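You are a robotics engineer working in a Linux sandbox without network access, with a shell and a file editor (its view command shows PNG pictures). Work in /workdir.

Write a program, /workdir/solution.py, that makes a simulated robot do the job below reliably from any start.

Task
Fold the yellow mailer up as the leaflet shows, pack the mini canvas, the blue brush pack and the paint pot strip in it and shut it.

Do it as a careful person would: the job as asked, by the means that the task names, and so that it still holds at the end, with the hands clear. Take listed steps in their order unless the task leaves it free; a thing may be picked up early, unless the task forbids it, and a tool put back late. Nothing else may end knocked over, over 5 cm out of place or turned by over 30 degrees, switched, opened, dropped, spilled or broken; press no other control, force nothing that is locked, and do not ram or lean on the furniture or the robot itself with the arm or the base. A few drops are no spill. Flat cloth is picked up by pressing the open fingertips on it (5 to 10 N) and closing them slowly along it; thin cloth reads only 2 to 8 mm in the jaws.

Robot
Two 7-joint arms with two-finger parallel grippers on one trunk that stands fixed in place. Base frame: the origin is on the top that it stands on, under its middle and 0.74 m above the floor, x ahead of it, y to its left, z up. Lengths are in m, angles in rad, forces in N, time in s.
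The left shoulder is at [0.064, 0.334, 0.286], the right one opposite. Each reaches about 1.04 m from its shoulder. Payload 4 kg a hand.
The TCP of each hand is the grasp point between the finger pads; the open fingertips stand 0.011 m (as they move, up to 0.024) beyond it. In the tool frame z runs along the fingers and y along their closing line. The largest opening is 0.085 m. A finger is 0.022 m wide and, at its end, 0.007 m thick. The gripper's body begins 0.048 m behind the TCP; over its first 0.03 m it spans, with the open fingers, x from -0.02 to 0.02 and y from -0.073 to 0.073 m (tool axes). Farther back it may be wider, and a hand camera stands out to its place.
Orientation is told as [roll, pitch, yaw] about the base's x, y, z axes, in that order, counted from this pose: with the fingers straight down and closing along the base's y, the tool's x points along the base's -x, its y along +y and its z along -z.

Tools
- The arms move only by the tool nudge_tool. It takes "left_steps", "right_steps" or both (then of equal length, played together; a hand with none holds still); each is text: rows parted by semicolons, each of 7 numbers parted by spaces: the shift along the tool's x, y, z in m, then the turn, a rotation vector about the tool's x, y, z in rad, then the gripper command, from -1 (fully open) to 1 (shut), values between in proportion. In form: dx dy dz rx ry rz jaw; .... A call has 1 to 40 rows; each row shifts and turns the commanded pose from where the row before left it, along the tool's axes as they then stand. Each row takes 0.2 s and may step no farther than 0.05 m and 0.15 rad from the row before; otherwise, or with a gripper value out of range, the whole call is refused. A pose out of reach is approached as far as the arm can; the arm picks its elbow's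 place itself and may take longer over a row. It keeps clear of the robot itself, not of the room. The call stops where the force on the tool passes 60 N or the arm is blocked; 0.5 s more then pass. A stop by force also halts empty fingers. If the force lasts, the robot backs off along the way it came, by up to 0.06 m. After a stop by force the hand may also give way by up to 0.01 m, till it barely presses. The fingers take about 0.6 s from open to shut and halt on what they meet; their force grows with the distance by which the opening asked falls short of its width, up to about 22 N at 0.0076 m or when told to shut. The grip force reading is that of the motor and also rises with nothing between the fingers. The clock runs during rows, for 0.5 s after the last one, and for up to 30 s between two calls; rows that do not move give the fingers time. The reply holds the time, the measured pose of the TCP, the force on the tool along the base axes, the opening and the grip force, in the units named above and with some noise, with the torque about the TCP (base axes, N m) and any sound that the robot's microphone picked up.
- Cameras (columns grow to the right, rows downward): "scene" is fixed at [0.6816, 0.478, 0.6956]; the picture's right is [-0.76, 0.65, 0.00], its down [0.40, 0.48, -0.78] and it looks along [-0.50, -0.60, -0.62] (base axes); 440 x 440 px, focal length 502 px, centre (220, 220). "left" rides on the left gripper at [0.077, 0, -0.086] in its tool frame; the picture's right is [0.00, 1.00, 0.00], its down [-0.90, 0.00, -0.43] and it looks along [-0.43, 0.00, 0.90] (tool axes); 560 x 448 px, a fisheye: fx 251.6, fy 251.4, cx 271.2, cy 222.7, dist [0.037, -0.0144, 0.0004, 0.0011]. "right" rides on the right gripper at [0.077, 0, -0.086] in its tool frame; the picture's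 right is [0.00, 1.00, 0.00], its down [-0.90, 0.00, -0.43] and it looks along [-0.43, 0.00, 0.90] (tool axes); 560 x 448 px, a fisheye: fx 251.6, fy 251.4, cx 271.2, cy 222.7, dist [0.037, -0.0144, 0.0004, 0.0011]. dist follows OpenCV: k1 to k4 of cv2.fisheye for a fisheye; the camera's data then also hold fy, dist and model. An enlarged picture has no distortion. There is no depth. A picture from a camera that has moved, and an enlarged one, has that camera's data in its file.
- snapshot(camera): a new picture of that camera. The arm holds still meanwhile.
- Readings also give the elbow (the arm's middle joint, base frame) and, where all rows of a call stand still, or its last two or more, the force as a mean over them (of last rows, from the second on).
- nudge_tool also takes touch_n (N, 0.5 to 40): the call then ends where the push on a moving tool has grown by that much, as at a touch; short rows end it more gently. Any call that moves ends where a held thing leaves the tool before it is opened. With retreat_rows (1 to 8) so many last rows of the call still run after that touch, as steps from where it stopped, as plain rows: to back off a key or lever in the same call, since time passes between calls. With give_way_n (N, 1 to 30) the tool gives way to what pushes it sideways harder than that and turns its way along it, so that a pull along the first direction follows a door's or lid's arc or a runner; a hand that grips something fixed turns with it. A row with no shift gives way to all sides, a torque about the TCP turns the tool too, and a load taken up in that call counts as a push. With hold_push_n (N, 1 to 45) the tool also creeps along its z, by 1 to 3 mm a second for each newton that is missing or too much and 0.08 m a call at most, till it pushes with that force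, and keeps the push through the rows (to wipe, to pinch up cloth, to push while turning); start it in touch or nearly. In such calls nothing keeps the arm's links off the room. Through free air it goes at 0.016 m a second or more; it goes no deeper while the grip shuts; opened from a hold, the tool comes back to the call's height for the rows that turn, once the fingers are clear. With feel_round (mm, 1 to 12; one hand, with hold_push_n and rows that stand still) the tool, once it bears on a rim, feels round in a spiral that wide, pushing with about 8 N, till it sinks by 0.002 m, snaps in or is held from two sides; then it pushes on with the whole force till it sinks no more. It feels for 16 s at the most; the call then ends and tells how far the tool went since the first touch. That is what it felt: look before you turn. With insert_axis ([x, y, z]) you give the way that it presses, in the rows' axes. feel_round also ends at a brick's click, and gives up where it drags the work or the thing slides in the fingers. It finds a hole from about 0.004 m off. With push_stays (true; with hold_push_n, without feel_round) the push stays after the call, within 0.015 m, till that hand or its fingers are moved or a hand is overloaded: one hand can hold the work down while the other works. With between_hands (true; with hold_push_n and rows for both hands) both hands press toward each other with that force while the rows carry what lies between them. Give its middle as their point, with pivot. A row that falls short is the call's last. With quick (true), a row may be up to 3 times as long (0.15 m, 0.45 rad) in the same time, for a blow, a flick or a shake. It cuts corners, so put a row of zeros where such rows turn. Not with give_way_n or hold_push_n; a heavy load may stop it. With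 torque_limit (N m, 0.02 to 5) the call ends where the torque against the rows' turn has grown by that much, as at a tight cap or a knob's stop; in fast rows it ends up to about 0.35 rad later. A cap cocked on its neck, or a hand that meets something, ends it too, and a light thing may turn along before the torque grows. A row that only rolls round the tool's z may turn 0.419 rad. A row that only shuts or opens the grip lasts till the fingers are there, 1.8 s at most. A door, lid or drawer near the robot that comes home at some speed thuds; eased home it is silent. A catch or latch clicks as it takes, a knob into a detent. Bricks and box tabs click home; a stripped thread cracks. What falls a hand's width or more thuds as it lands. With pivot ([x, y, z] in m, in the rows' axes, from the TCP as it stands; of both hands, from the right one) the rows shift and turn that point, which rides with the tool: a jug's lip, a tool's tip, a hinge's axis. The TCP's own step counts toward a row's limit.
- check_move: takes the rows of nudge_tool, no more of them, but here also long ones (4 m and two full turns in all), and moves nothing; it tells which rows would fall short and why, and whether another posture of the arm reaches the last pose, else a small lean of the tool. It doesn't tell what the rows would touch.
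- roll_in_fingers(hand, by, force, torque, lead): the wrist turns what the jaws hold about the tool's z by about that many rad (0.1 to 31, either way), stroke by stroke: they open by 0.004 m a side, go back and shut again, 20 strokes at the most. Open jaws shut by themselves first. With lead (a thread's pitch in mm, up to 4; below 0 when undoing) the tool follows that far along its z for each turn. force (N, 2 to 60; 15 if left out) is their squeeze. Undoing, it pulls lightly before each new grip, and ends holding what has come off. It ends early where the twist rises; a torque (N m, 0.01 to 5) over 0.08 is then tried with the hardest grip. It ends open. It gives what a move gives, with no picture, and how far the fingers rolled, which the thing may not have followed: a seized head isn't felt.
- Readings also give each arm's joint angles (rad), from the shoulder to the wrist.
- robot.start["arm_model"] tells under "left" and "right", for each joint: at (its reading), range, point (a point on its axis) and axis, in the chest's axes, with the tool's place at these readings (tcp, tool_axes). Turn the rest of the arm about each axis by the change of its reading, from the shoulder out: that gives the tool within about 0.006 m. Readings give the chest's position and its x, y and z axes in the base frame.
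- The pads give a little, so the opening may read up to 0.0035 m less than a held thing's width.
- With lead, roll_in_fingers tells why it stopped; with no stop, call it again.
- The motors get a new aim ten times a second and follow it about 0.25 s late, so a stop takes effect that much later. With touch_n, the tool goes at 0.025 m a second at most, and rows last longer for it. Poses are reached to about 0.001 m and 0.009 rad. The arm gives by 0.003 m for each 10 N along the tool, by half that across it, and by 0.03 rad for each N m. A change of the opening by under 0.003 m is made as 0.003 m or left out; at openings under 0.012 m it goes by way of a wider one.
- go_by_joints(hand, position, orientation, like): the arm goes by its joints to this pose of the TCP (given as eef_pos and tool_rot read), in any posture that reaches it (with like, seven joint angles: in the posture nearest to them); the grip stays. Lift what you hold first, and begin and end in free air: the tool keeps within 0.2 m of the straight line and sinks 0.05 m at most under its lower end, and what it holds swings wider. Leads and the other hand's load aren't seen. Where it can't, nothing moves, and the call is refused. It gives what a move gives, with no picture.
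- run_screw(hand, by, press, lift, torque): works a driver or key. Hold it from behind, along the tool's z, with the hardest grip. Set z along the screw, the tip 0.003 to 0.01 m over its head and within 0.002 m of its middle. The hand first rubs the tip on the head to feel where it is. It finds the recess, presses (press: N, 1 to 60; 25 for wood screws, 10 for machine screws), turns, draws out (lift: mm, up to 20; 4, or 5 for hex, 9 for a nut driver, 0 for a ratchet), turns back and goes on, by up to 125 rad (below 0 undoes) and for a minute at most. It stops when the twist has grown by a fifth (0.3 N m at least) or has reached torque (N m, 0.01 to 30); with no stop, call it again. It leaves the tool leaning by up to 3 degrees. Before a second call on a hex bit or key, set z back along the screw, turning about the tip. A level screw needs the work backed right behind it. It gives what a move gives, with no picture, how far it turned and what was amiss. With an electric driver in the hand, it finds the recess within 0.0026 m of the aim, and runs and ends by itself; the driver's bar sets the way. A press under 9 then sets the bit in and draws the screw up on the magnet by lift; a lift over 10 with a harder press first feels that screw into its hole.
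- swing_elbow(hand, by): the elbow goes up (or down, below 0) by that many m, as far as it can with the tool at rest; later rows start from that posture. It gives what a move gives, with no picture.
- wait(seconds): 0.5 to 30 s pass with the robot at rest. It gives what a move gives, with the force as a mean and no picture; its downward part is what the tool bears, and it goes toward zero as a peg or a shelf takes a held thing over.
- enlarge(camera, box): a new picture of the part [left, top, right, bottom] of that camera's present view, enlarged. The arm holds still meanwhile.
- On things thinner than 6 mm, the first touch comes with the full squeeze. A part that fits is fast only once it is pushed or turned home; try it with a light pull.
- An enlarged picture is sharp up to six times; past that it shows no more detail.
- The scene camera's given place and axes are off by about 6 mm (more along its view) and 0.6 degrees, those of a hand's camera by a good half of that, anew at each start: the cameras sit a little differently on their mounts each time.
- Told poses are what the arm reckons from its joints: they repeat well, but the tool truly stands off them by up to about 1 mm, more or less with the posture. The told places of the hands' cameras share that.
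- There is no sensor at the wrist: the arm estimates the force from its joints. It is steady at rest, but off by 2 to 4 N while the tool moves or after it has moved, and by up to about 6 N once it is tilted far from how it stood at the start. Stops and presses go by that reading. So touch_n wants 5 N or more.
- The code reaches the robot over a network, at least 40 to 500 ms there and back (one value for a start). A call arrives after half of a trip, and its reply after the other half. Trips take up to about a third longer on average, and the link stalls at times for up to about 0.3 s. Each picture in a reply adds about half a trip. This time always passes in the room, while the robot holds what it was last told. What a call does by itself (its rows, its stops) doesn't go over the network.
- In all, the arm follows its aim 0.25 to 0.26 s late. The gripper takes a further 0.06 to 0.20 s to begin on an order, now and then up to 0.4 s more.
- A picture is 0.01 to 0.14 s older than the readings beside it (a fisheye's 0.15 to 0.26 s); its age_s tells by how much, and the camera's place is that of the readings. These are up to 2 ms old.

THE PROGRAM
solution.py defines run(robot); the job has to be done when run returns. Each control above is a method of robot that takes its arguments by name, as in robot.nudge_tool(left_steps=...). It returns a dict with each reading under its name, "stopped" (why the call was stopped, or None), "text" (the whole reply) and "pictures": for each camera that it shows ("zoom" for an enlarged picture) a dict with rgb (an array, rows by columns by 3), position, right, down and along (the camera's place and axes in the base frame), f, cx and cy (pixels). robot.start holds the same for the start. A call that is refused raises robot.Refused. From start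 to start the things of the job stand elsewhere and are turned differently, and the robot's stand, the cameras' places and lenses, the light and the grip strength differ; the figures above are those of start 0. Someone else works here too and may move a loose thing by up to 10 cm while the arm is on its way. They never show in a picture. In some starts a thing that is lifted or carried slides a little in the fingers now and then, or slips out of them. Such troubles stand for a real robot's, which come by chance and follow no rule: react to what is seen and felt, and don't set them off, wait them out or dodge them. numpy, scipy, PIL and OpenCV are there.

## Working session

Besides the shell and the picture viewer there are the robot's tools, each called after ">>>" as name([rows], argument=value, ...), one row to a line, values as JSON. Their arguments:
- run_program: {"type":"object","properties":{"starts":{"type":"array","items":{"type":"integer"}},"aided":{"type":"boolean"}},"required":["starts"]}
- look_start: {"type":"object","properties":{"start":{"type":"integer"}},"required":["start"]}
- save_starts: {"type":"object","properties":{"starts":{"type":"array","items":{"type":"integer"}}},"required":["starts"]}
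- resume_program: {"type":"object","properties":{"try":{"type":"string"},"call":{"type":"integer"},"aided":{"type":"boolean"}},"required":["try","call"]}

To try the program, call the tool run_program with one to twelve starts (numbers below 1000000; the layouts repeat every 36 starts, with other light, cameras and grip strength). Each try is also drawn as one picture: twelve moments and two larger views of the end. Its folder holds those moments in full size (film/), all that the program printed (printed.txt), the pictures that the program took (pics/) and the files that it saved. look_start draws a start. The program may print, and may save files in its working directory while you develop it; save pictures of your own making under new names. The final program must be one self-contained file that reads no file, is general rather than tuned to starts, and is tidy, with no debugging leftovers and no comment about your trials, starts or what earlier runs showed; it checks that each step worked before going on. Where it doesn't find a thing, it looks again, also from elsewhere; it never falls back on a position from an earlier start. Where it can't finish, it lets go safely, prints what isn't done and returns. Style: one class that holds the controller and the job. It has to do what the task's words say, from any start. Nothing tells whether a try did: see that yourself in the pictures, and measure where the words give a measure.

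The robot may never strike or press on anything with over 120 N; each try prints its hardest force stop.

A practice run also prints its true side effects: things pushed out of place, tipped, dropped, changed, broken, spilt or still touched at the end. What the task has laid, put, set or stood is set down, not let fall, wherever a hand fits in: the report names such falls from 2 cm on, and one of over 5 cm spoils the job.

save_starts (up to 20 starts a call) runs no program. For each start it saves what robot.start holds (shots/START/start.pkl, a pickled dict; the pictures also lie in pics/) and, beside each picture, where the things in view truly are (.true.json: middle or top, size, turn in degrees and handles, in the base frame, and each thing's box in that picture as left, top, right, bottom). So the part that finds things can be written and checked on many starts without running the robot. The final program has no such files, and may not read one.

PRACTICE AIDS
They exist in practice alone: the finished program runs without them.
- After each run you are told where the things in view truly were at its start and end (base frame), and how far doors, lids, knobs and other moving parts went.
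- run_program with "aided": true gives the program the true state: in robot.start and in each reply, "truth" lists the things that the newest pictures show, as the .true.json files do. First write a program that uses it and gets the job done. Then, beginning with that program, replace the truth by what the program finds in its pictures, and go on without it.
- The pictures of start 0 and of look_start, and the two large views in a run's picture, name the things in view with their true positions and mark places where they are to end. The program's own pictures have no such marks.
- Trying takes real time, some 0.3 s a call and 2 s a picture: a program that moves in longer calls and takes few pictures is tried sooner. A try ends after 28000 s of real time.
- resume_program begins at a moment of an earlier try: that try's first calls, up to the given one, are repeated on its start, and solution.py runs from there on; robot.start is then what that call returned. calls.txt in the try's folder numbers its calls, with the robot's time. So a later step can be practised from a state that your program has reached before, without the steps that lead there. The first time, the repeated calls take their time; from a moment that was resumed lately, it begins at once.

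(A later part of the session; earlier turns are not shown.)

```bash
        self.rise('left', 0.24)
        self.lock_side(1)
        for hand in SIDE:
            self.withdraw(hand)

    # ---- shutting ----

    @staticmethod
    def on_tuck(lid, tuck, x, depth):
        """A point of the tuck flap and the flap's direction, at these angles of the two creases."""
        flap = tilted(EZ, -EY, lid + tuck)
        return LID_CREASE + x * EX + 0.1247 * tilted(EZ, -EY, lid) + depth * flap, flap

    def tuck_pinch(self, side, lid, tuck, width=0.0):
        tips, flap = self.on_tuck(lid, tuck, side * 0.025, 0.035)
        return self.at(tips, -flap, side * EX, width)

    def hold_tuck(self, side):
        self.approach(HAND[side], self.tuck_pinch(side, -1, 0, 0.06), HIGH)
        self.move(HAND[side], [self.tuck_pinch(side, -1, 0)] * 4)
        if self.pose(HAND[side])[2] < 0.0015:
            raise RuntimeError('the lid is not in the jaws')

    def fold_wing(self, side):
        """One finger sweeps the wing round, then the jaws squeeze it against the lid."""
        hand, out = HAND[side], side * EX

        def jaws(x, y, width=OPEN):
            along = tilted(-out, -EZ, np.interp(x, [0.055, 0.095, 0.135], [25, 35, 50]))
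            return self.at(x * out + (0.0665 + y + width / 2) * EY + 0.145 * EZ, along, EZ, width)

        self.approach(hand, jaws(0.135, 0.028), 0.30)
        angles = np.arange(0, 136, 15)
        behind = np.interp(angles, [0, 90, 135], [0.008, 0.003, -0.008]) - 0.043 * np.sin(angles * DEG)
        self.move(hand, [jaws(0.094 + 0.043 * np.cos(a * DEG), y) for a, y in zip(angles, behind)], step=0.012)
        self.move(hand, [jaws(0.055, 0.0015 - w + gap, w)
                         for w, gap in ((0.065, 0.028), (0.045, 0.014), (0.028, 0.005), (0.018, 0), (0.011, 0))])
        self.call('wait', seconds=3)
        self.move(hand, [jaws(0.055, -0.025, 0.04), jaws(0.06, -0.06), jaws(0.095, -0.06), jaws(0.135, -0.06)], step=0.02)

    def hold_rim(self):
        """Sets both fingertips on the outer edge of a side wall, clear of the lid's way."""
        self.approach('left', self.at([0.1085, -0.01, 0.083], tilted(-EZ, -EX, 30), EX, 0.06))
        self.press('left', 16)

    def crease_tuck(self):
        path = [self.tuck_pinch(-1, *angles) for angles in np.linspace((-1, 0), (-58, 112), 11)]
        self.move('right', path[1:])
        self.call('wait', seconds=2)
        self.move('right', path[9:4:-1])
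        self.grip('right', 0.04)
        self.shift('right', -0.06 * self.aim['right'][1][:, 2])
        self.expect({'lid': -29, 'tuck': 57}, 8)

    def on_corner(self, lid, tuck, gap=0.0):
        """The jaws astride the lid's front edge: one fingertip on the tuck flap, the other on the lid."""
        width, lean = 0.055, 15
        depth = min(0.045, (width * np.cos((lid - lean) * DEG) - 0.002) / np.sin(tuck * DEG))
        point, flap = self.on_tuck(lid, tuck, -0.01, depth)
        tips = point + (HALF + gap) * np.cross(flap, EX) + width / 2 * tilted(EY, EZ, lean)
        return self.at(tips, tilted(-EZ, EY, lean), -EX, width)

    def on_lid(self, lid, reach, lean):
        """The open jaws with the rear fingertip on the lid, this far from its crease."""
        point = LID_CREASE - 0.01 * EX + reach * tilted(EZ, -EY, lid) + HALF * tilted(EY, EZ, lid)
        return self.at(point - OPEN / 2 * tilted(EY, EZ, lean), tilted(-EZ, EY, lean), -EX, OPEN)

    def tuck_in(self):
        self.approach('right', self.on_corner(-29, 57, gap=0.02), 0.30)
        knots = np.array([(-29, 57), (0, 65), (28, 78), (38, 95), (44, 109), (54, 112), (64, 111)])
        self.move('right', [self.on_corner(*angles) for a, b in zip(knots, knots[1:])
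                            for angles in np.linspace(a, b, 6)[1:]], step=0.008)
        self.move('right', [self.on_lid(*values) for values in np.linspace((67, 0.07, 10), (70, 0.08, 0), 5)])
        self.move('right', [self.on_lid(lid, 0.09, 0) for lid in range(73, 90, 4)], step=0.008)
        self.press('right', 6)
        self.call('wait', seconds=10)
        self.expect({'tuck': 90}, 2)

    def shut(self):
        for side in (-1, 1):
            self.withdraw(HAND[side])
            self.hold_tuck(-side)
            self.crease(HAND[side], ('wing', side), lambda: self.fold_wing(side), 85, 97)
            if side < 0:
                self.grip('left', 0.06)
        self.hold_rim()
        self.crease_tuck()
        self.crease('right', 'lid', self.tuck_in, 86)
        for hand in SIDE:
            self.withdraw(hand)
''')
E
cat >> dev/job.py <<'E'

    # ---- handling the items ----

    def obstacles(self, name):
        """Points of all that a hand must keep off, but for this item."""
        columns = np.vstack([self.cells[::2, ::2][self.tall[::2, ::2]],
                             *(pillar + 0.046 * tilted(EX, EY, a)[:2] for pillar in PILLARS for a in range(0, 360, 20))])
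        card = spots(self.place, self.angles, [0.3, 0.65, 1])
        others = [placed(place, lifted(grid((0, 0), np.array(ITEMS[other][:2]) / 2, 0.0065), 0.01).reshape(-1, 3))
                  for other, place in self.items.items() if other != name]
        return cKDTree(np.vstack([*(lifted(columns, z) for z in np.arange(0, 0.28, 0.03)), card[card[:, 2] > 0.01], *others]))

    def awkwardness(self, hand, pose, obstacles):
        """Grows as the pose comes near the arm's limits or near other things."""
        p, axes, width = pose
        stretch = np.linalg.norm(p - WRIST * axes[:, 2] - SHOULDER[hand])
        _, bearing, _, yaw, *_ = self.polar(hand, pose)
        balls = np.vstack([HULL, [(x, y * (width / 2 + 0.004), 0.008, 0.008) for x in (-0.006, 0.006) for y in (-1, 1)]])
        gaps, _ = obstacles.query(p + (balls[:, :3] * [1, 1, -1] + EZ * tip_reach(width)) @ axes.T)
        return (100 * max(0, 0.275 - stretch, stretch - 0.68) + 200 * np.maximum(0, balls[:, 3] + 0.008 - gaps).sum()
                + 0.1 * abs(yaw) + 5 * max(0, abs(yaw) - 2.4) + max(0, abs(bearing) - 1.4))

    def choose(self, candidates, over):
        """The cheapest of these (cost, hand, pose, ...) that its arm reaches."""
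        for cost, hand, pose, *rest in sorted(candidates, key=lambda candidate: candidate[0])[:25]:
            self.rise(hand, over)
            if self.reaches(hand, pose, over):
                return (hand, pose, *rest)
        raise RuntimeError('no hand reaches there')

    @staticmethod
    def grasp(name, place, way, lean, skew):
        """A grip across the item, the camera toward one of its ends; on the strip it takes two pots."""
        width = ITEMS[name][1]
        axes = turn(EZ * (place[2] + way + skew * DEG)) @ tool_axes(tilted(-EZ, EX, lean), EX)
        tips = placed(place, [0.0145 * (name == 'paint pot strip'), 0, 0.003 + FINGER * abs(np.sin(lean * DEG))])
        return tips - tip_reach(width) * axes[:, 2], axes, min(width + 0.03 + abs(skew) * 0.0005, OPEN)

    def plan_grasp(self, name):
        obstacles, candidates = self.obstacles(name), []
        for hand, way, lean, skew in itertools.product(SIDE, (0, np.pi), (0, -15, 15, 25, 35, 45), (0, -20, 20)):
            pose = self.grasp(name, self.items[name], way, lean, skew)
            cost = self.awkwardness(hand, pose, obstacles) + (lean != 0) + abs(lean) / 30 + abs(skew) / 15
            candidates.append((cost, hand, pose, (way, lean, skew)))
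        return self.choose(candidates, HIGH)

    def search_item(self, name):
        """Looks the table over for an item, from other places if need be."""
        self.items.pop(name, None)
        for stations in ([(0.35, 0.52, 0), (0.36, 0.17, 0)], [(0.30, 0.68, 60), (0.45, 0.3, -40), (0.25, 0.1, -60)]):
            for hand in SIDE:
                self.park(hand)
            self.find_items([name], self.views(stations))
            if name in self.items:
                return
        raise RuntimeError('the %s was not found' % name)

    def pick(self, name):
        """Takes an item off the table; returns the hand, its hold on the item at the origin, and whether it leans."""
        for _ in range(6):
            if name not in self.items:
                self.search_item(name)
            for hand in SIDE:
                self.park(hand)
            hand, pose, style = self.plan_grasp(name)
            self.travel(hand, raised(pose, 0.12), HIGH)
            likeness, place = self.find(name, self.snapshot(hand), self.items[name], 0.12)
            before = self.items.pop(name)
            if likeness < 0.65:
                continue
            self.items[name] = place
            if np.linalg.norm([*(place - before)[:2], 0.1 * wrap(place[2] - before[2])]) > 0.025:
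                continue
            pose = self.grasp(name, place, *style)
            self.move(hand, [raised(pose, 0.12), raised(pose, pose[0][2] + 0.022)])
            if not self.move(hand, [pose], step=0.005, touch_n=10):
                self.grip(hand, 0)
                self.shift(hand, EZ * 0.02, step=0.01)
                if self.holds(hand, name):
                    del self.items[name]
                    return hand, moved((*pose[:2], 0), place + [0, 0, style[2] * DEG], np.zeros(3)), style[1] != 0
                self.grip(hand, pose[2])
        raise RuntimeError('the %s could not be picked up' % name)

    def holds(self, hand, name):
        return abs(self.pose(hand)[2] - ITEMS[name][1]) < 0.006

    def set_down(self, hand, name, pose, gap):
        self.move(hand, [raised(pose, pose[0][2] + 0.03), raised(pose, pose[0][2] + 0.012)], step=0.03)
        self.shift(hand, -EZ * 0.018, step=0.004, touch_n=6)
        held = self.holds(hand, name)
        self.grip(hand, ITEMS[name][1] + gap)
        self.rise(hand, 0.15)
        return held

    def plan_spot(self, name, hand, hold):
        """A bare spot outside the working zone from which the item can be taken by an upright hand."""
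        obstacles, candidates = self.obstacles(name), []
        others = self.footprint([self.corners(*item) for item in self.items.items()], 0.03)
        room = cv2.distanceTransform(np.uint8(self.free & ~self.zone & ~others), cv2.DIST_L2, 5) * CELL
        spine = [[x * (ITEMS[name][0] - ITEMS[name][1]) / 2, 0, 0] for x in (-1, 0, 1)]
        for centre in self.cells[::4, ::4][room[::4, ::4] > ITEMS[name][1] / 2 + 0.015]:
            for yaw in np.arange(0, 360, 45) * DEG:
                place = np.r_[centre, yaw]
                spare = sample(room, self.pixels(placed(place, spine))[None]).min() - ITEMS[name][1] / 2
                if spare > 0.015 and centre[0] > 0.12:
                    cost = np.linalg.norm(centre - self.aim[hand][0][:2]) * 2 + 30 * max(0, 0.04 - spare)
                    candidates.append((cost, place))
        rated = []
        for cost, place in sorted(candidates, key=lambda candidate: candidate[0])[:1500]:
            pose = moved(hold, np.zeros(3), place)
            later = min(self.awkwardness(taker, self.grasp(name, place, way, 0, 0), obstacles)
                        for taker in SIDE for way in (0, np.pi))
            rated.append((cost + later + self.awkwardness(hand, pose, obstacles), hand, pose, place))
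        return self.choose(rated, 0.07)[1:]

    def put_aside(self, name, hand, hold):
        pose, place = self.plan_spot(name, hand, hold)
        self.travel(hand, raised(pose, 0.07), 0.07)
        if self.set_down(hand, name, pose, 0.025):
            self.items[name] = place

    def clear(self, route):
        """Moves the items out of the way that the flat mailer will take and off the place where it is folded."""
        sweep = [rim for a, b in zip(route, route[1:]) for place in np.linspace(a, b, 8) for rim in rims(place, self.angles)]
        hands = placed(route[-1], [[x, y, 0] for x, y in ((0.31, 0.04), (-0.31, 0.04), (-0.31, -0.04), (0.31, -0.04))])
        self.zone = self.footprint(sweep + [hands], 0.02)
        for name in list(ITEMS) * 3:
            if name not in self.items:
                self.search_item(name)
            if (self.footprint([self.corners(name, self.items[name])]) & self.zone).any():
                self.put_aside(name, *self.pick(name)[:2])

    def put_in(self, name, hand, hold, base):
        """Carries the item round the lid and sets it down in the middle of the box; tells whether it lies there."""
        camera = -EY if name == 'mini canvas' else -SIDE[hand] * EX
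        yaw = self.place[2] + np.arctan2(camera[1], camera[0]) - np.arctan2(hold[1][1, 0], hold[1][0, 0])
        goal = np.r_[placed(self.place, [0, -0.002, 0])[:2], yaw]
        pose = moved((hold[0] + EZ * base, *hold[1:]), np.zeros(3), goal)
        x, y, _ = (self.aim[hand][0] - pose[0]) @ turn(EZ * self.place[2])
        via = np.array([np.copysign(0.27, x), -0.01, 0]) if y > -0.1 else np.array([np.clip(x, -0.2, 0.2), -0.17, 0])
        via = (np.r_[placed(self.place, via)[:2], 0.07], *pose[1:])
        self.travel(hand, via, 0.07)
        self.move(hand, [raised(via, 0.13), raised(pose, 0.13)])
        if not self.holds(hand, name):
            return False
        self.set_down(hand, name, pose, 0.008)
        likeness, place = self.find(name, self.snapshot(hand), goal, 0.02, base)
        print(name, likeness, place - goal)
        self.move(hand, [raised((*via[:2], OPEN), 0.15)])
        return True

    def pack(self):
        base = 0.003
        for name, size in ITEMS.items():
            for _ in range(6):
                hand, hold, leaning = self.pick(name)
                if leaning:
                    self.put_aside(name, hand, hold)
                    continue
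                self.locate()
                if self.put_in(name, hand, hold, base):
                    break
            else:
                raise RuntimeError('the %s could not be packed' % name)
            base += size[2]

    # ---- bringing the flat mailer to the working place ----

    def drag(self, goal):
        """Presses on the flat card and drags it, stroke by stroke; it follows by a good half of each."""
        for _ in range(10):
            way = goal[:2] - self.place[:2]
            if np.linalg.norm(way) < 0.012:
                return
            stroke = np.r_[way * min(1.7, 0.12 / np.linalg.norm(way)), 0]
            points = placed(self.place, [[0, y, 0.008] for y in np.arange(-0.08, 0.2, 0.02)]) - 0.2 * stroke
            tips = points[np.argmin(abs(points[:, 0] + stroke[0] / 2 - 0.25))]
            hand = 'left' if tips[1] + stroke[1] / 2 < 0 else 'right'
            self.park(HAND[-SIDE[hand]])
            self.approach(hand, (tips + EZ * tip_reach(0), tool_axes(-EZ, EX), 0.0))
            self.press(hand, 10)
            self.resync(hand)
            self.shift(hand, stroke, step=0.015, hold_push_n=10)
            self.place = self.place + 0.55 * stroke
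            self.rise(hand, 0.20)
            self.locate()
        raise RuntimeError('the flat mailer could not be dragged to its place')

    def plan_route(self):
        """The places that the flat mailer goes through, the last being where it is folded, its lid toward the robot."""
        site = np.array([min(0.38, self.edge - 0.02), -0.14, np.pi / 2])
        if abs(wrap(self.place[2] - site[2])) < 40 * DEG:
            return [self.place, np.r_[site[:2], self.place[2]], site]
        centre = np.array([0.30, -0.06])
        yaws = np.linspace(site[2] + wrap(self.place[2] - site[2] + 1) - 1 - 2 * np.pi * (wrap(self.place[2] - site[2] + 1) > 1), site[2], 13)
        return [self.place] + [np.r_[placed([*centre, yaw], [0, -0.097, 0])[:2], yaw] for yaw in yaws] + [site]

    def turn_round(self, route):
        """Folds a back ear up and turns the flat mailer by it."""
        self.withdraw('right')
        self.hold_floor('left', -0.035, 0.038, EY)
        self.crease('right', ('back ear', 1), lambda: self.fold_back_ear(1, 'right', -18), 75)
        self.park('left')
        self.slide('right', [0.0998, 0.10, 0.03], EY, route[-1], route[2:-1])

    def work(self):
        self.survey()
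        route = self.plan_route()
        self.clear(route)
        self.drag(route[1])
        if len(route) > 3:
            self.turn_round(route)
        self.fold_tray(route[-1])
        self.slide('right', [-0.1, -0.005, 0.045], -EY, [min(0.30, self.edge - 0.07), -0.24, np.pi / 2])
        self.zone = self.footprint(rims(self.place, self.angles), 0.12)
        self.pack()
        self.shut()
E
cat > dev/harness.py <<'E'
import sys, pickle, os, re, time, traceback
sys.path.insert(0,'/workdir/dev')
import numpy as np
from job import *
import job
np.set_printoptions(precision=4,suppress=True,linewidth=200)
NAME={'front':'front wall','back':'back wall','lid':'lid','tuck':'tuck flap'}
for sd,w in ((1,'right'),(-1,'left')):
    NAME.update({('front ear',sd):w+' front ear',('back ear',sd):w+' back ear',('outer',sd):w+' outer wall',('top',sd):w+' wall top',('inner',sd):w+' inner wall',('wing',sd):w+' lid wing'})
KEEP=('aim','clicks','mounts','place','angles','slack','items','free','tall','zone','edge')
def short(n): return ''.join(w[0] for w in NAME[n].split())
class Dev(Packer):
    cheat=False
    def __init__(s,robot):
        s.T={}; s.seen={}; s.f=open('log.txt','w'); s.n=0; s.t0=time.time(); s.rec=[]; s.states={}
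        job.print=lambda *a: s.log('PRINT',*a)
        super().__init__(robot); s.take(robot.start)
    def log(s,*a): print(*a,file=s.f,flush=True)
    def take(s,r):
        if 'truth' in r:
            s.seen={t['name'].replace('yellow mailer ',''):t for t in r['truth']}; s.T.update(s.seen)
    def where(s,k=2):
        fr=sys._getframe(2); names=[]
        while fr and fr.f_code.co_name!='run':
            if fr.f_code.co_name not in ('move','shift','call','<lambda>','<listcomp>','<genexpr>','locate','snapshot','travel','work','go','crease'): names.append(fr.f_code.co_name)
            fr=fr.f_back
        return '<'.join(names[:k])
    def call(s,name,**k):
        r=super().call(name,**k); s.take(r); s.n+=1
        o='%d %.0f %s'%(s.n,s.state['t'],s.where()); A=turn(EZ*s.place[2])
        for h in ('left','right'):
            if h+'_steps' in k and name=='nudge_tool':
                p,R,w=s.pose(h); a=sys._getframe(1).f_locals.get('part',[s.aim[h]])[-1]
                tip=A.T@(p+R[:,2]*tip_reach(w)-[*s.place[:2],0])
                o+=' %s tip%s e%s F%s w%.1f'%(h[0].upper(),np.round(tip*1000).astype(int),np.round(A.T@(p-a[0])*1000).astype(int),np.round(A.T@r[h+'_contact_force']).astype(int),w*1000)
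        if name!='nudge_tool': o+=' '+name
        if r.get('stopped'): o+=' STOP '+r['stopped'][:110]
        ex=[l[:200] for l in r['text'].split('\n') if not l.startswith(('t:','left_','right_','left joints','right joints','chest','stop')) and l.strip()]
        if ex and name not in('snapshot','enlarge'): o+=' '+str(ex)
        An={''.join(w[0] for w in n.split()):round(t['now']) for n,t in s.seen.items() if 'now' in t}
        old=getattr(s,'A',{}); ch={n:v for n,v in An.items() if abs(v-old.get(n,0))>=2}; s.A={**old,**ch}
        if ch: o+=' '+' '.join('%s=%d'%kv for kv in ch.items())
        m=s.seen.get('yellow mailer'); mm=m and (round(m['centre'][0]*1000),round(m['centre'][1]*1000),round(m['yaw']),m['tilt'])
        if mm and mm!=getattr(s,'mm',None): o+=' box%s'%(mm,); s.mm=mm
        for n in ITEMS:
            t=s.seen.get(n); v=t and np.array([*(np.array(t['centre'])*1000),t['yaw'],t['tilt']]).round().astype(int)
            if t and (not hasattr(s,n) or abs(v-getattr(s,n)).max()>2): o+=' %s%s'%(n.split()[1],v); setattr(s,n,v)
        s.log(re.sub(' +',' ',o).replace('[ ','['))
        return r
    def truth(s):
        m=s.T.get('yellow mailer')
        if not m: return None,{}
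        pl=np.r_[m['centre'][:2],m['yaw']*DEG]
        f=s.seen.get('front wall') or s.seen.get('back wall')
        return pl,{n:s.T[t]['now'] for n,t in NAME.items() if t in s.T}
    def fit(s,pictures,cameras=()):
        before=dict(place=s.place,angles=dict(s.angles),slack=dict(s.slack),mounts=dict(s.mounts))
        k=super().fit(pictures,cameras); pl,an=s.truth()
        s.rec.append(dict(before,n=s.n,where=s.where(3),truth=pl,true_angles=an,pictures=[{a:b for a,b in p.items() if a not in('colour','tone','card','table','pale')} for p in pictures]))
        if pl is not None:
            e=(s.place-pl); e=np.r_[e[:2]@turn(EZ*pl[2])[:2,:2]*1000,wrap(e[2])/DEG]
            s.log('FIT',s.where(3),k,np.round(e,1),' '.join('%s %d/%d'%(short(n),round(s.angles[n]),round(an[n])) for n in an if abs(an[n]-s.angles[n])>3))
            if s.cheat: s.place=pl; s.angles={**s.angles,**{n:v for n,v in an.items() if n in s.slack}}
        else: s.log('FIT',s.where(3),k,np.round(s.place*[1000,1000,1/DEG],1),' '.join('%s %d'%(short(n),round(s.angles[n])) for n in s.slack if s.slack[n]>1))
        s.states[s.n]={a:pickle.loads(pickle.dumps(getattr(s,a))) for a in KEEP if a not in('free','tall','zone')}
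        return k
    def measure(s,name,expected):
        a=super().measure(name,expected); s.log('MEASURE',name,round(a)); return a
    def find(s,name,picture,centre,half,base=0.0):
        l,p=super().find(name,picture,centre,half,base); t=s.T.get(name)
        if l>0.5: s.log('FIND',name,'%.2f'%l,np.round(p*[1000,1000,1/DEG]),t and np.round(np.r_[(p[:2]-t['centre'][:2])*1000,(p[2]/DEG-t['yaw']+90)%180-90]))
        return l,p
    def choose(s,c,over):
        r=super().choose(c,over); s.log('CHOSE',r[0],np.round(r[1][0],3),r[2:],'cost %.2f'%[x[0] for x in c if x[2] is r[1]][0]); return r
    def load(s,run,n):
        d=pickle.load(open('/workdir/runs/%s/state.pkl'%run,'rb')); st=d['states'][max(k for k in d['states'] if k<=n)]
        for a,v in {**d['last'],**st}.items(): setattr(s,a,v)
        s.aim={h:s.pose(h)[:2]+(st['aim'][h][2],) for h in SIDE}; s.n=n
        if 'scene' not in s.robot.start.get('pictures',{}): s.robot.start['pictures']={'scene':d['scene']}
    def go(s,f=None):
        try: (f or s.work)(); s.log('DONE')
        except Exception as e: s.log('FAILED',traceback.format_exc()[-900:])
        s.log('real',round(time.time()-s.t0))
        pickle.dump(dict(states=s.states,last={a:getattr(s,a) for a in KEEP},scene=s.robot.start['pictures']['scene']),open('state.pkl','wb'))
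        pickle.dump(s.rec,open('rec.pkl','wb'))
E
cat > solution.py <<'E'
import sys; sys.path.insert(0,'/workdir/dev')
from harness import *
def run(robot):
    s=Dev(robot); s.cheat=True
    s.go()
E
cat > dev/l.sh <<'E'
#!/bin/bash
# l.sh [n lines] [run glob]
d=$(ls -d /workdir/runs/*$2 | tail -1); echo $d
grep -v -e 'snapshot$' -e 'enlarge$' -e 'wait$' -E -e '^[0-9]+ [0-9]+ (rise|hover|approach|park|withdraw)[^ ]* [LR] tip[^w]*w[0-9.]*$' $d/log.txt | grep -v 'every row is in reach' | cut -c1-${W:-200} | tail -${1:-70}
E
python -c "
import sys; sys.path.insert(0,'dev'); import harness"
```

```text
(no output)
```

>>> run_program(starts=[7], aided=true)

```text
start 7: the program ran to its end; ended at 216 s after 116 calls; force stops 0; side effects: none; picture: runs/036_start7/film.png
truly, at the start (base frame, m): yellow mailer middle [0.265, -0.14, 0.002], turned 92.0 degrees; mini canvas middle [0.324, 0.194, 0.008], turned -138.0 degrees; yellow mailer inside top [0.261, -0.141, 0.003], turned 92.0 degrees; blue brush pack middle [0.186, -0.63, 0.008], turned 108.0 degrees; paint pot strip middle [0.041, 0.128, 0.009], turned -30.0 degrees; yellow mailer left inner wall middle [0.272, -0.362, 0.002], turned to 0.0 degrees (shut 90.0, open 0.0); yellow mailer left wall top middle [0.271, -0.322, 0.002], turned to 0.0 degrees (shut 90.0, open 0.0); yellow mailer left front ear middle [0.369, -0.266, 0.002], turned to -0.0 degrees (shut 90.0, open 0.0); yellow mailer left outer wall middle [0.269, -0.281, 0.002], turned to -0.0 degrees (shut 90.0, open 0.0); yellow mailer right front ear middle [0.362, -0.009, 0.002], turned to -0.0 degrees (shut 90.0, open 0.0); yellow mailer front wall middle [0.367, -0.137, 0.002], turned to 0.0 degrees (shut 90.0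, open 0.0); yellow mailer left back ear middle [0.169, -0.272, 0.002], turned to 0.0 degrees (shut 90.0, open 0.0); yellow mailer right outer wall middle [0.261, 0.001, 0.002], turned to -0.0 degrees (shut 90.0, open 0.0); yellow mailer right wall top middle [0.26, 0.041, 0.002], turned to 0.0 degrees (shut 90.0, open 0.0)
truly, at the end (base frame, m): yellow mailer middle [0.377, -0.141, 0.002], turned 93.0 degrees; mini canvas middle [0.34, 0.275, 0.008], turned -135.0 degrees; yellow mailer inside top [0.373, -0.141, 0.003], turned 93.0 degrees; blue brush pack middle [0.186, -0.63, 0.008], turned 108.0 degrees; paint pot strip middle [0.041, 0.128, 0.009], turned -30.0 degrees; yellow mailer front wall middle [0.444, -0.138, 0.039], turned to 86.1 degrees (shut 90.0, open 0.0); yellow mailer left front ear middle [0.455, -0.266, 0.037], turned to -11.7 degrees (shut 90.0, open 0.0); yellow mailer right front ear middle [0.444, -0.009, 0.037], turned to -11.7 degrees (shut 90.0, open 0.0); yellow mailer back wall middle [0.276, -0.145, 0.002], turned to 0.0 degrees (shut 90.0, open 0.0); yellow mailer left outer wall middle [0.384, -0.282, 0.002], turned to 0.0 degrees (shut 90.0, open 0.0); yellow mailer right back ear middle [0.271, -0.017, 0.002], turned to 0.2 degrees (shut 90.0, open 0.0); yellow mailer left back ear middle [0.283, -0.274, 0.002], turned to 0.2 degrees (shut 90.0, open 0.0); yellow mailer right outer wall middle [0.371, 0.0, 0.002], turned to 0.0 degrees (shut 90.0, open 0.0); yellow mailer lid middle [0.176, -0.15, 0.002], turned to -0.0 degrees (shut 90.0, open 0.0); yellow mailer left wall top middle [0.386, -0.322, 0.002], turned to -0.0 degrees (shut 90.0, open 0.0); yellow mailer right wall top middle [0.369, 0.041, 0.002], turned to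 0.0 degrees (shut 90.0, open 0.0)
truly, parts that move: yellow mailer left inner wall turns from 90 (shut) to 0 (open) degrees: 0 at the start, 0 to 0 on the way, 0 at the end; yellow mailer left wall top turns from 90 (shut) to 0 (open) degrees: 0 at the start, 0 to 0 on the way, -0 at the end; yellow mailer left front ear turns from 90 (shut) to 0 (open) degrees: -0 at the start, -26.3 to 0.1 on the way, -11.7 at the end; yellow mailer left outer wall turns from 90 (shut) to 0 (open) degrees: -0 at the start, -0 to -0 on the way, 0 at the end; yellow mailer right front ear turns from 90 (shut) to 0 (open) degrees: -0 at the start, -26.3 to -0 on the way, -11.7 at the end; yellow mailer front wall turns from 90 (shut) to 0 (open) degrees: 0 at the start, 0 to 146.1 on the way, 86.1 at the end; yellow mailer left back ear turns from 90 (shut) to 0 (open) degrees: 0 at the start, 0 to 0.2 on the way, 0.2 at the end; yellow mailer right outer wall turns from 90 (shut) to 0 (open) degrees: -0 at the start, -0 to 0.1 on the way, 0 at the end
```

```bash
cd /workdir; grep -E '^(FIT|FIND|MEAS|CHOSE|PRINT|FAILED|DONE|real|Runtime)' $(ls -d runs/* | tail -1)/log.txt | cut -c1-150; bash dev/l.sh 16
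```

```text
FIT survey 1422 [-1.7  0.7 -0.2] 
FIND mini canvas 0.93 [323. 195. 223.] [-1.  1.  1.]
FIND mini canvas 0.94 [322. 192. 223.] [-3. -2.  1.]
FIND mini canvas 0.57 [ 335. -723.   17.] [  11. -917.  -25.]
FIND mini canvas 0.84 [322. 193. 224.] [-3. -1.  2.]
FIND blue brush pack 0.67 [ 188. -631.  110.] [ 2. -1.  2.]
FIND paint pot strip 0.88 [ 42. 126. 330.] [ 1. -2.  0.]
FIND paint pot strip 0.54 [ 345. -491.   70.] [ 304. -619.  -80.]
CHOSE left [0.322 0.192 0.023] ((0, 0, 0),) cost 0.19
FIND mini canvas 0.93 [323. 194. 223.] [-1. -0.  1.]
CHOSE left [0.34  0.275 0.023] (array([0.34 , 0.275, 3.927]),) cost 0.78
FIND blue brush pack 0.67 [ 186. -630.  107.] [ 1.  0. -1.]
FIND blue brush pack 0.85 [ 186. -632.  108.] [ 1. -2.  0.]
FIT approach<drag 475 [-1.8  0.8 -0.2] 
FIT drag 449 [-1.7  1.1  0.2] 
FIT approach<drag 482 [-1.7  1.3  0.2] 
FIT drag 417 [-1.1  1.1  0.4] 
FIT approach<drag 444 [-1.3  1.2  0.4] 
FIT drag 438 [-1.3  1.8 -0.2] 
FIT approach<hold_floor<fold_tray 401 [-1.   1.6 -0.2] 
FIT approach<lift_edge<fold_front_wall 228 [-1.4  1.4 -0.1] 
FIT measure<measure<fold_tray 274 [-0.8  0.7 -0.3] rfe 0/-12 lfe 0/-12
MEASURE front 86
FAILED orkdir/dev/job.py", line 1017, in work
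RuntimeError: the left hand fell short
real 275
/workdir/runs/036_start7
    self.hover(hand, 0.38, self.place[1] + SIDE[hand] * 0.3)
    ~~~~~~~~~~^^^^^^^^^^^^^^^^^^^^^^^^^^^^^^^^^^^^^^^^^^^^^^
  File "/workdir/dev/job.py", line 375, in hover
    self.travel(hand, pose, height)
    ~~~~~~~~~~~^^^^^^^^^^^^^^^^^^^^
  File "/workdir/dev/job.py", line 364, in travel
    self.rise(hand, over)
    ~~~~~~~~~^^^^^^^^^^^^
  File "/workdir/dev/job.py", line 353, in rise
    self.move(hand, [raised(self.aim[hand], height)])
    ~~~~~~~~~^^^^^^^^^^^^^^^^^^^^^^^^^^^^^^^^^^^^^^^^
  File "/workdir/dev/job.py", line 309, in move
    raise RuntimeError('the %s hand fell short' % hand)
RuntimeError: the left hand fell short

real 275
```

```bash
cd /workdir; ls; ls dev runs | head -80; wc -l dev/job.py dev/harness.py; cat solution.py
```

```text
dev
pics
runs
shots
solution.py
start0
dev:
__pycache__
harness.py
job.py
job_v1.py
kin.py
l.sh
layouts.py
lib0.py
lib1.py
log.sh
mont.py
pre.py
see.py
vis.py
z.sh

runs:
003_start8
004_start5
005_start5
006_start7
007_start7
008_start5
009_start5
010_start5
011_start25
012_start25
013_start1
013_start25
014_start25
015_start25
015_start8
016_start25
016_start34
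017_start34
018_start34
019_start19
020_start19
021_start19
022_start19
023_start19
024_start19
025_start19
026_start19
027_start19
028_start19
029_start19
030_start19
031_start19
032_start19
033_start19
034_start19
035_start14
036_start7
 1021 dev/job.py
   85 dev/harness.py
 1106 total
import sys; sys.path.insert(0,'/workdir/dev')
from harness import *
def run(robot):
    s=Dev(robot); s.cheat=True
    s.go()
```

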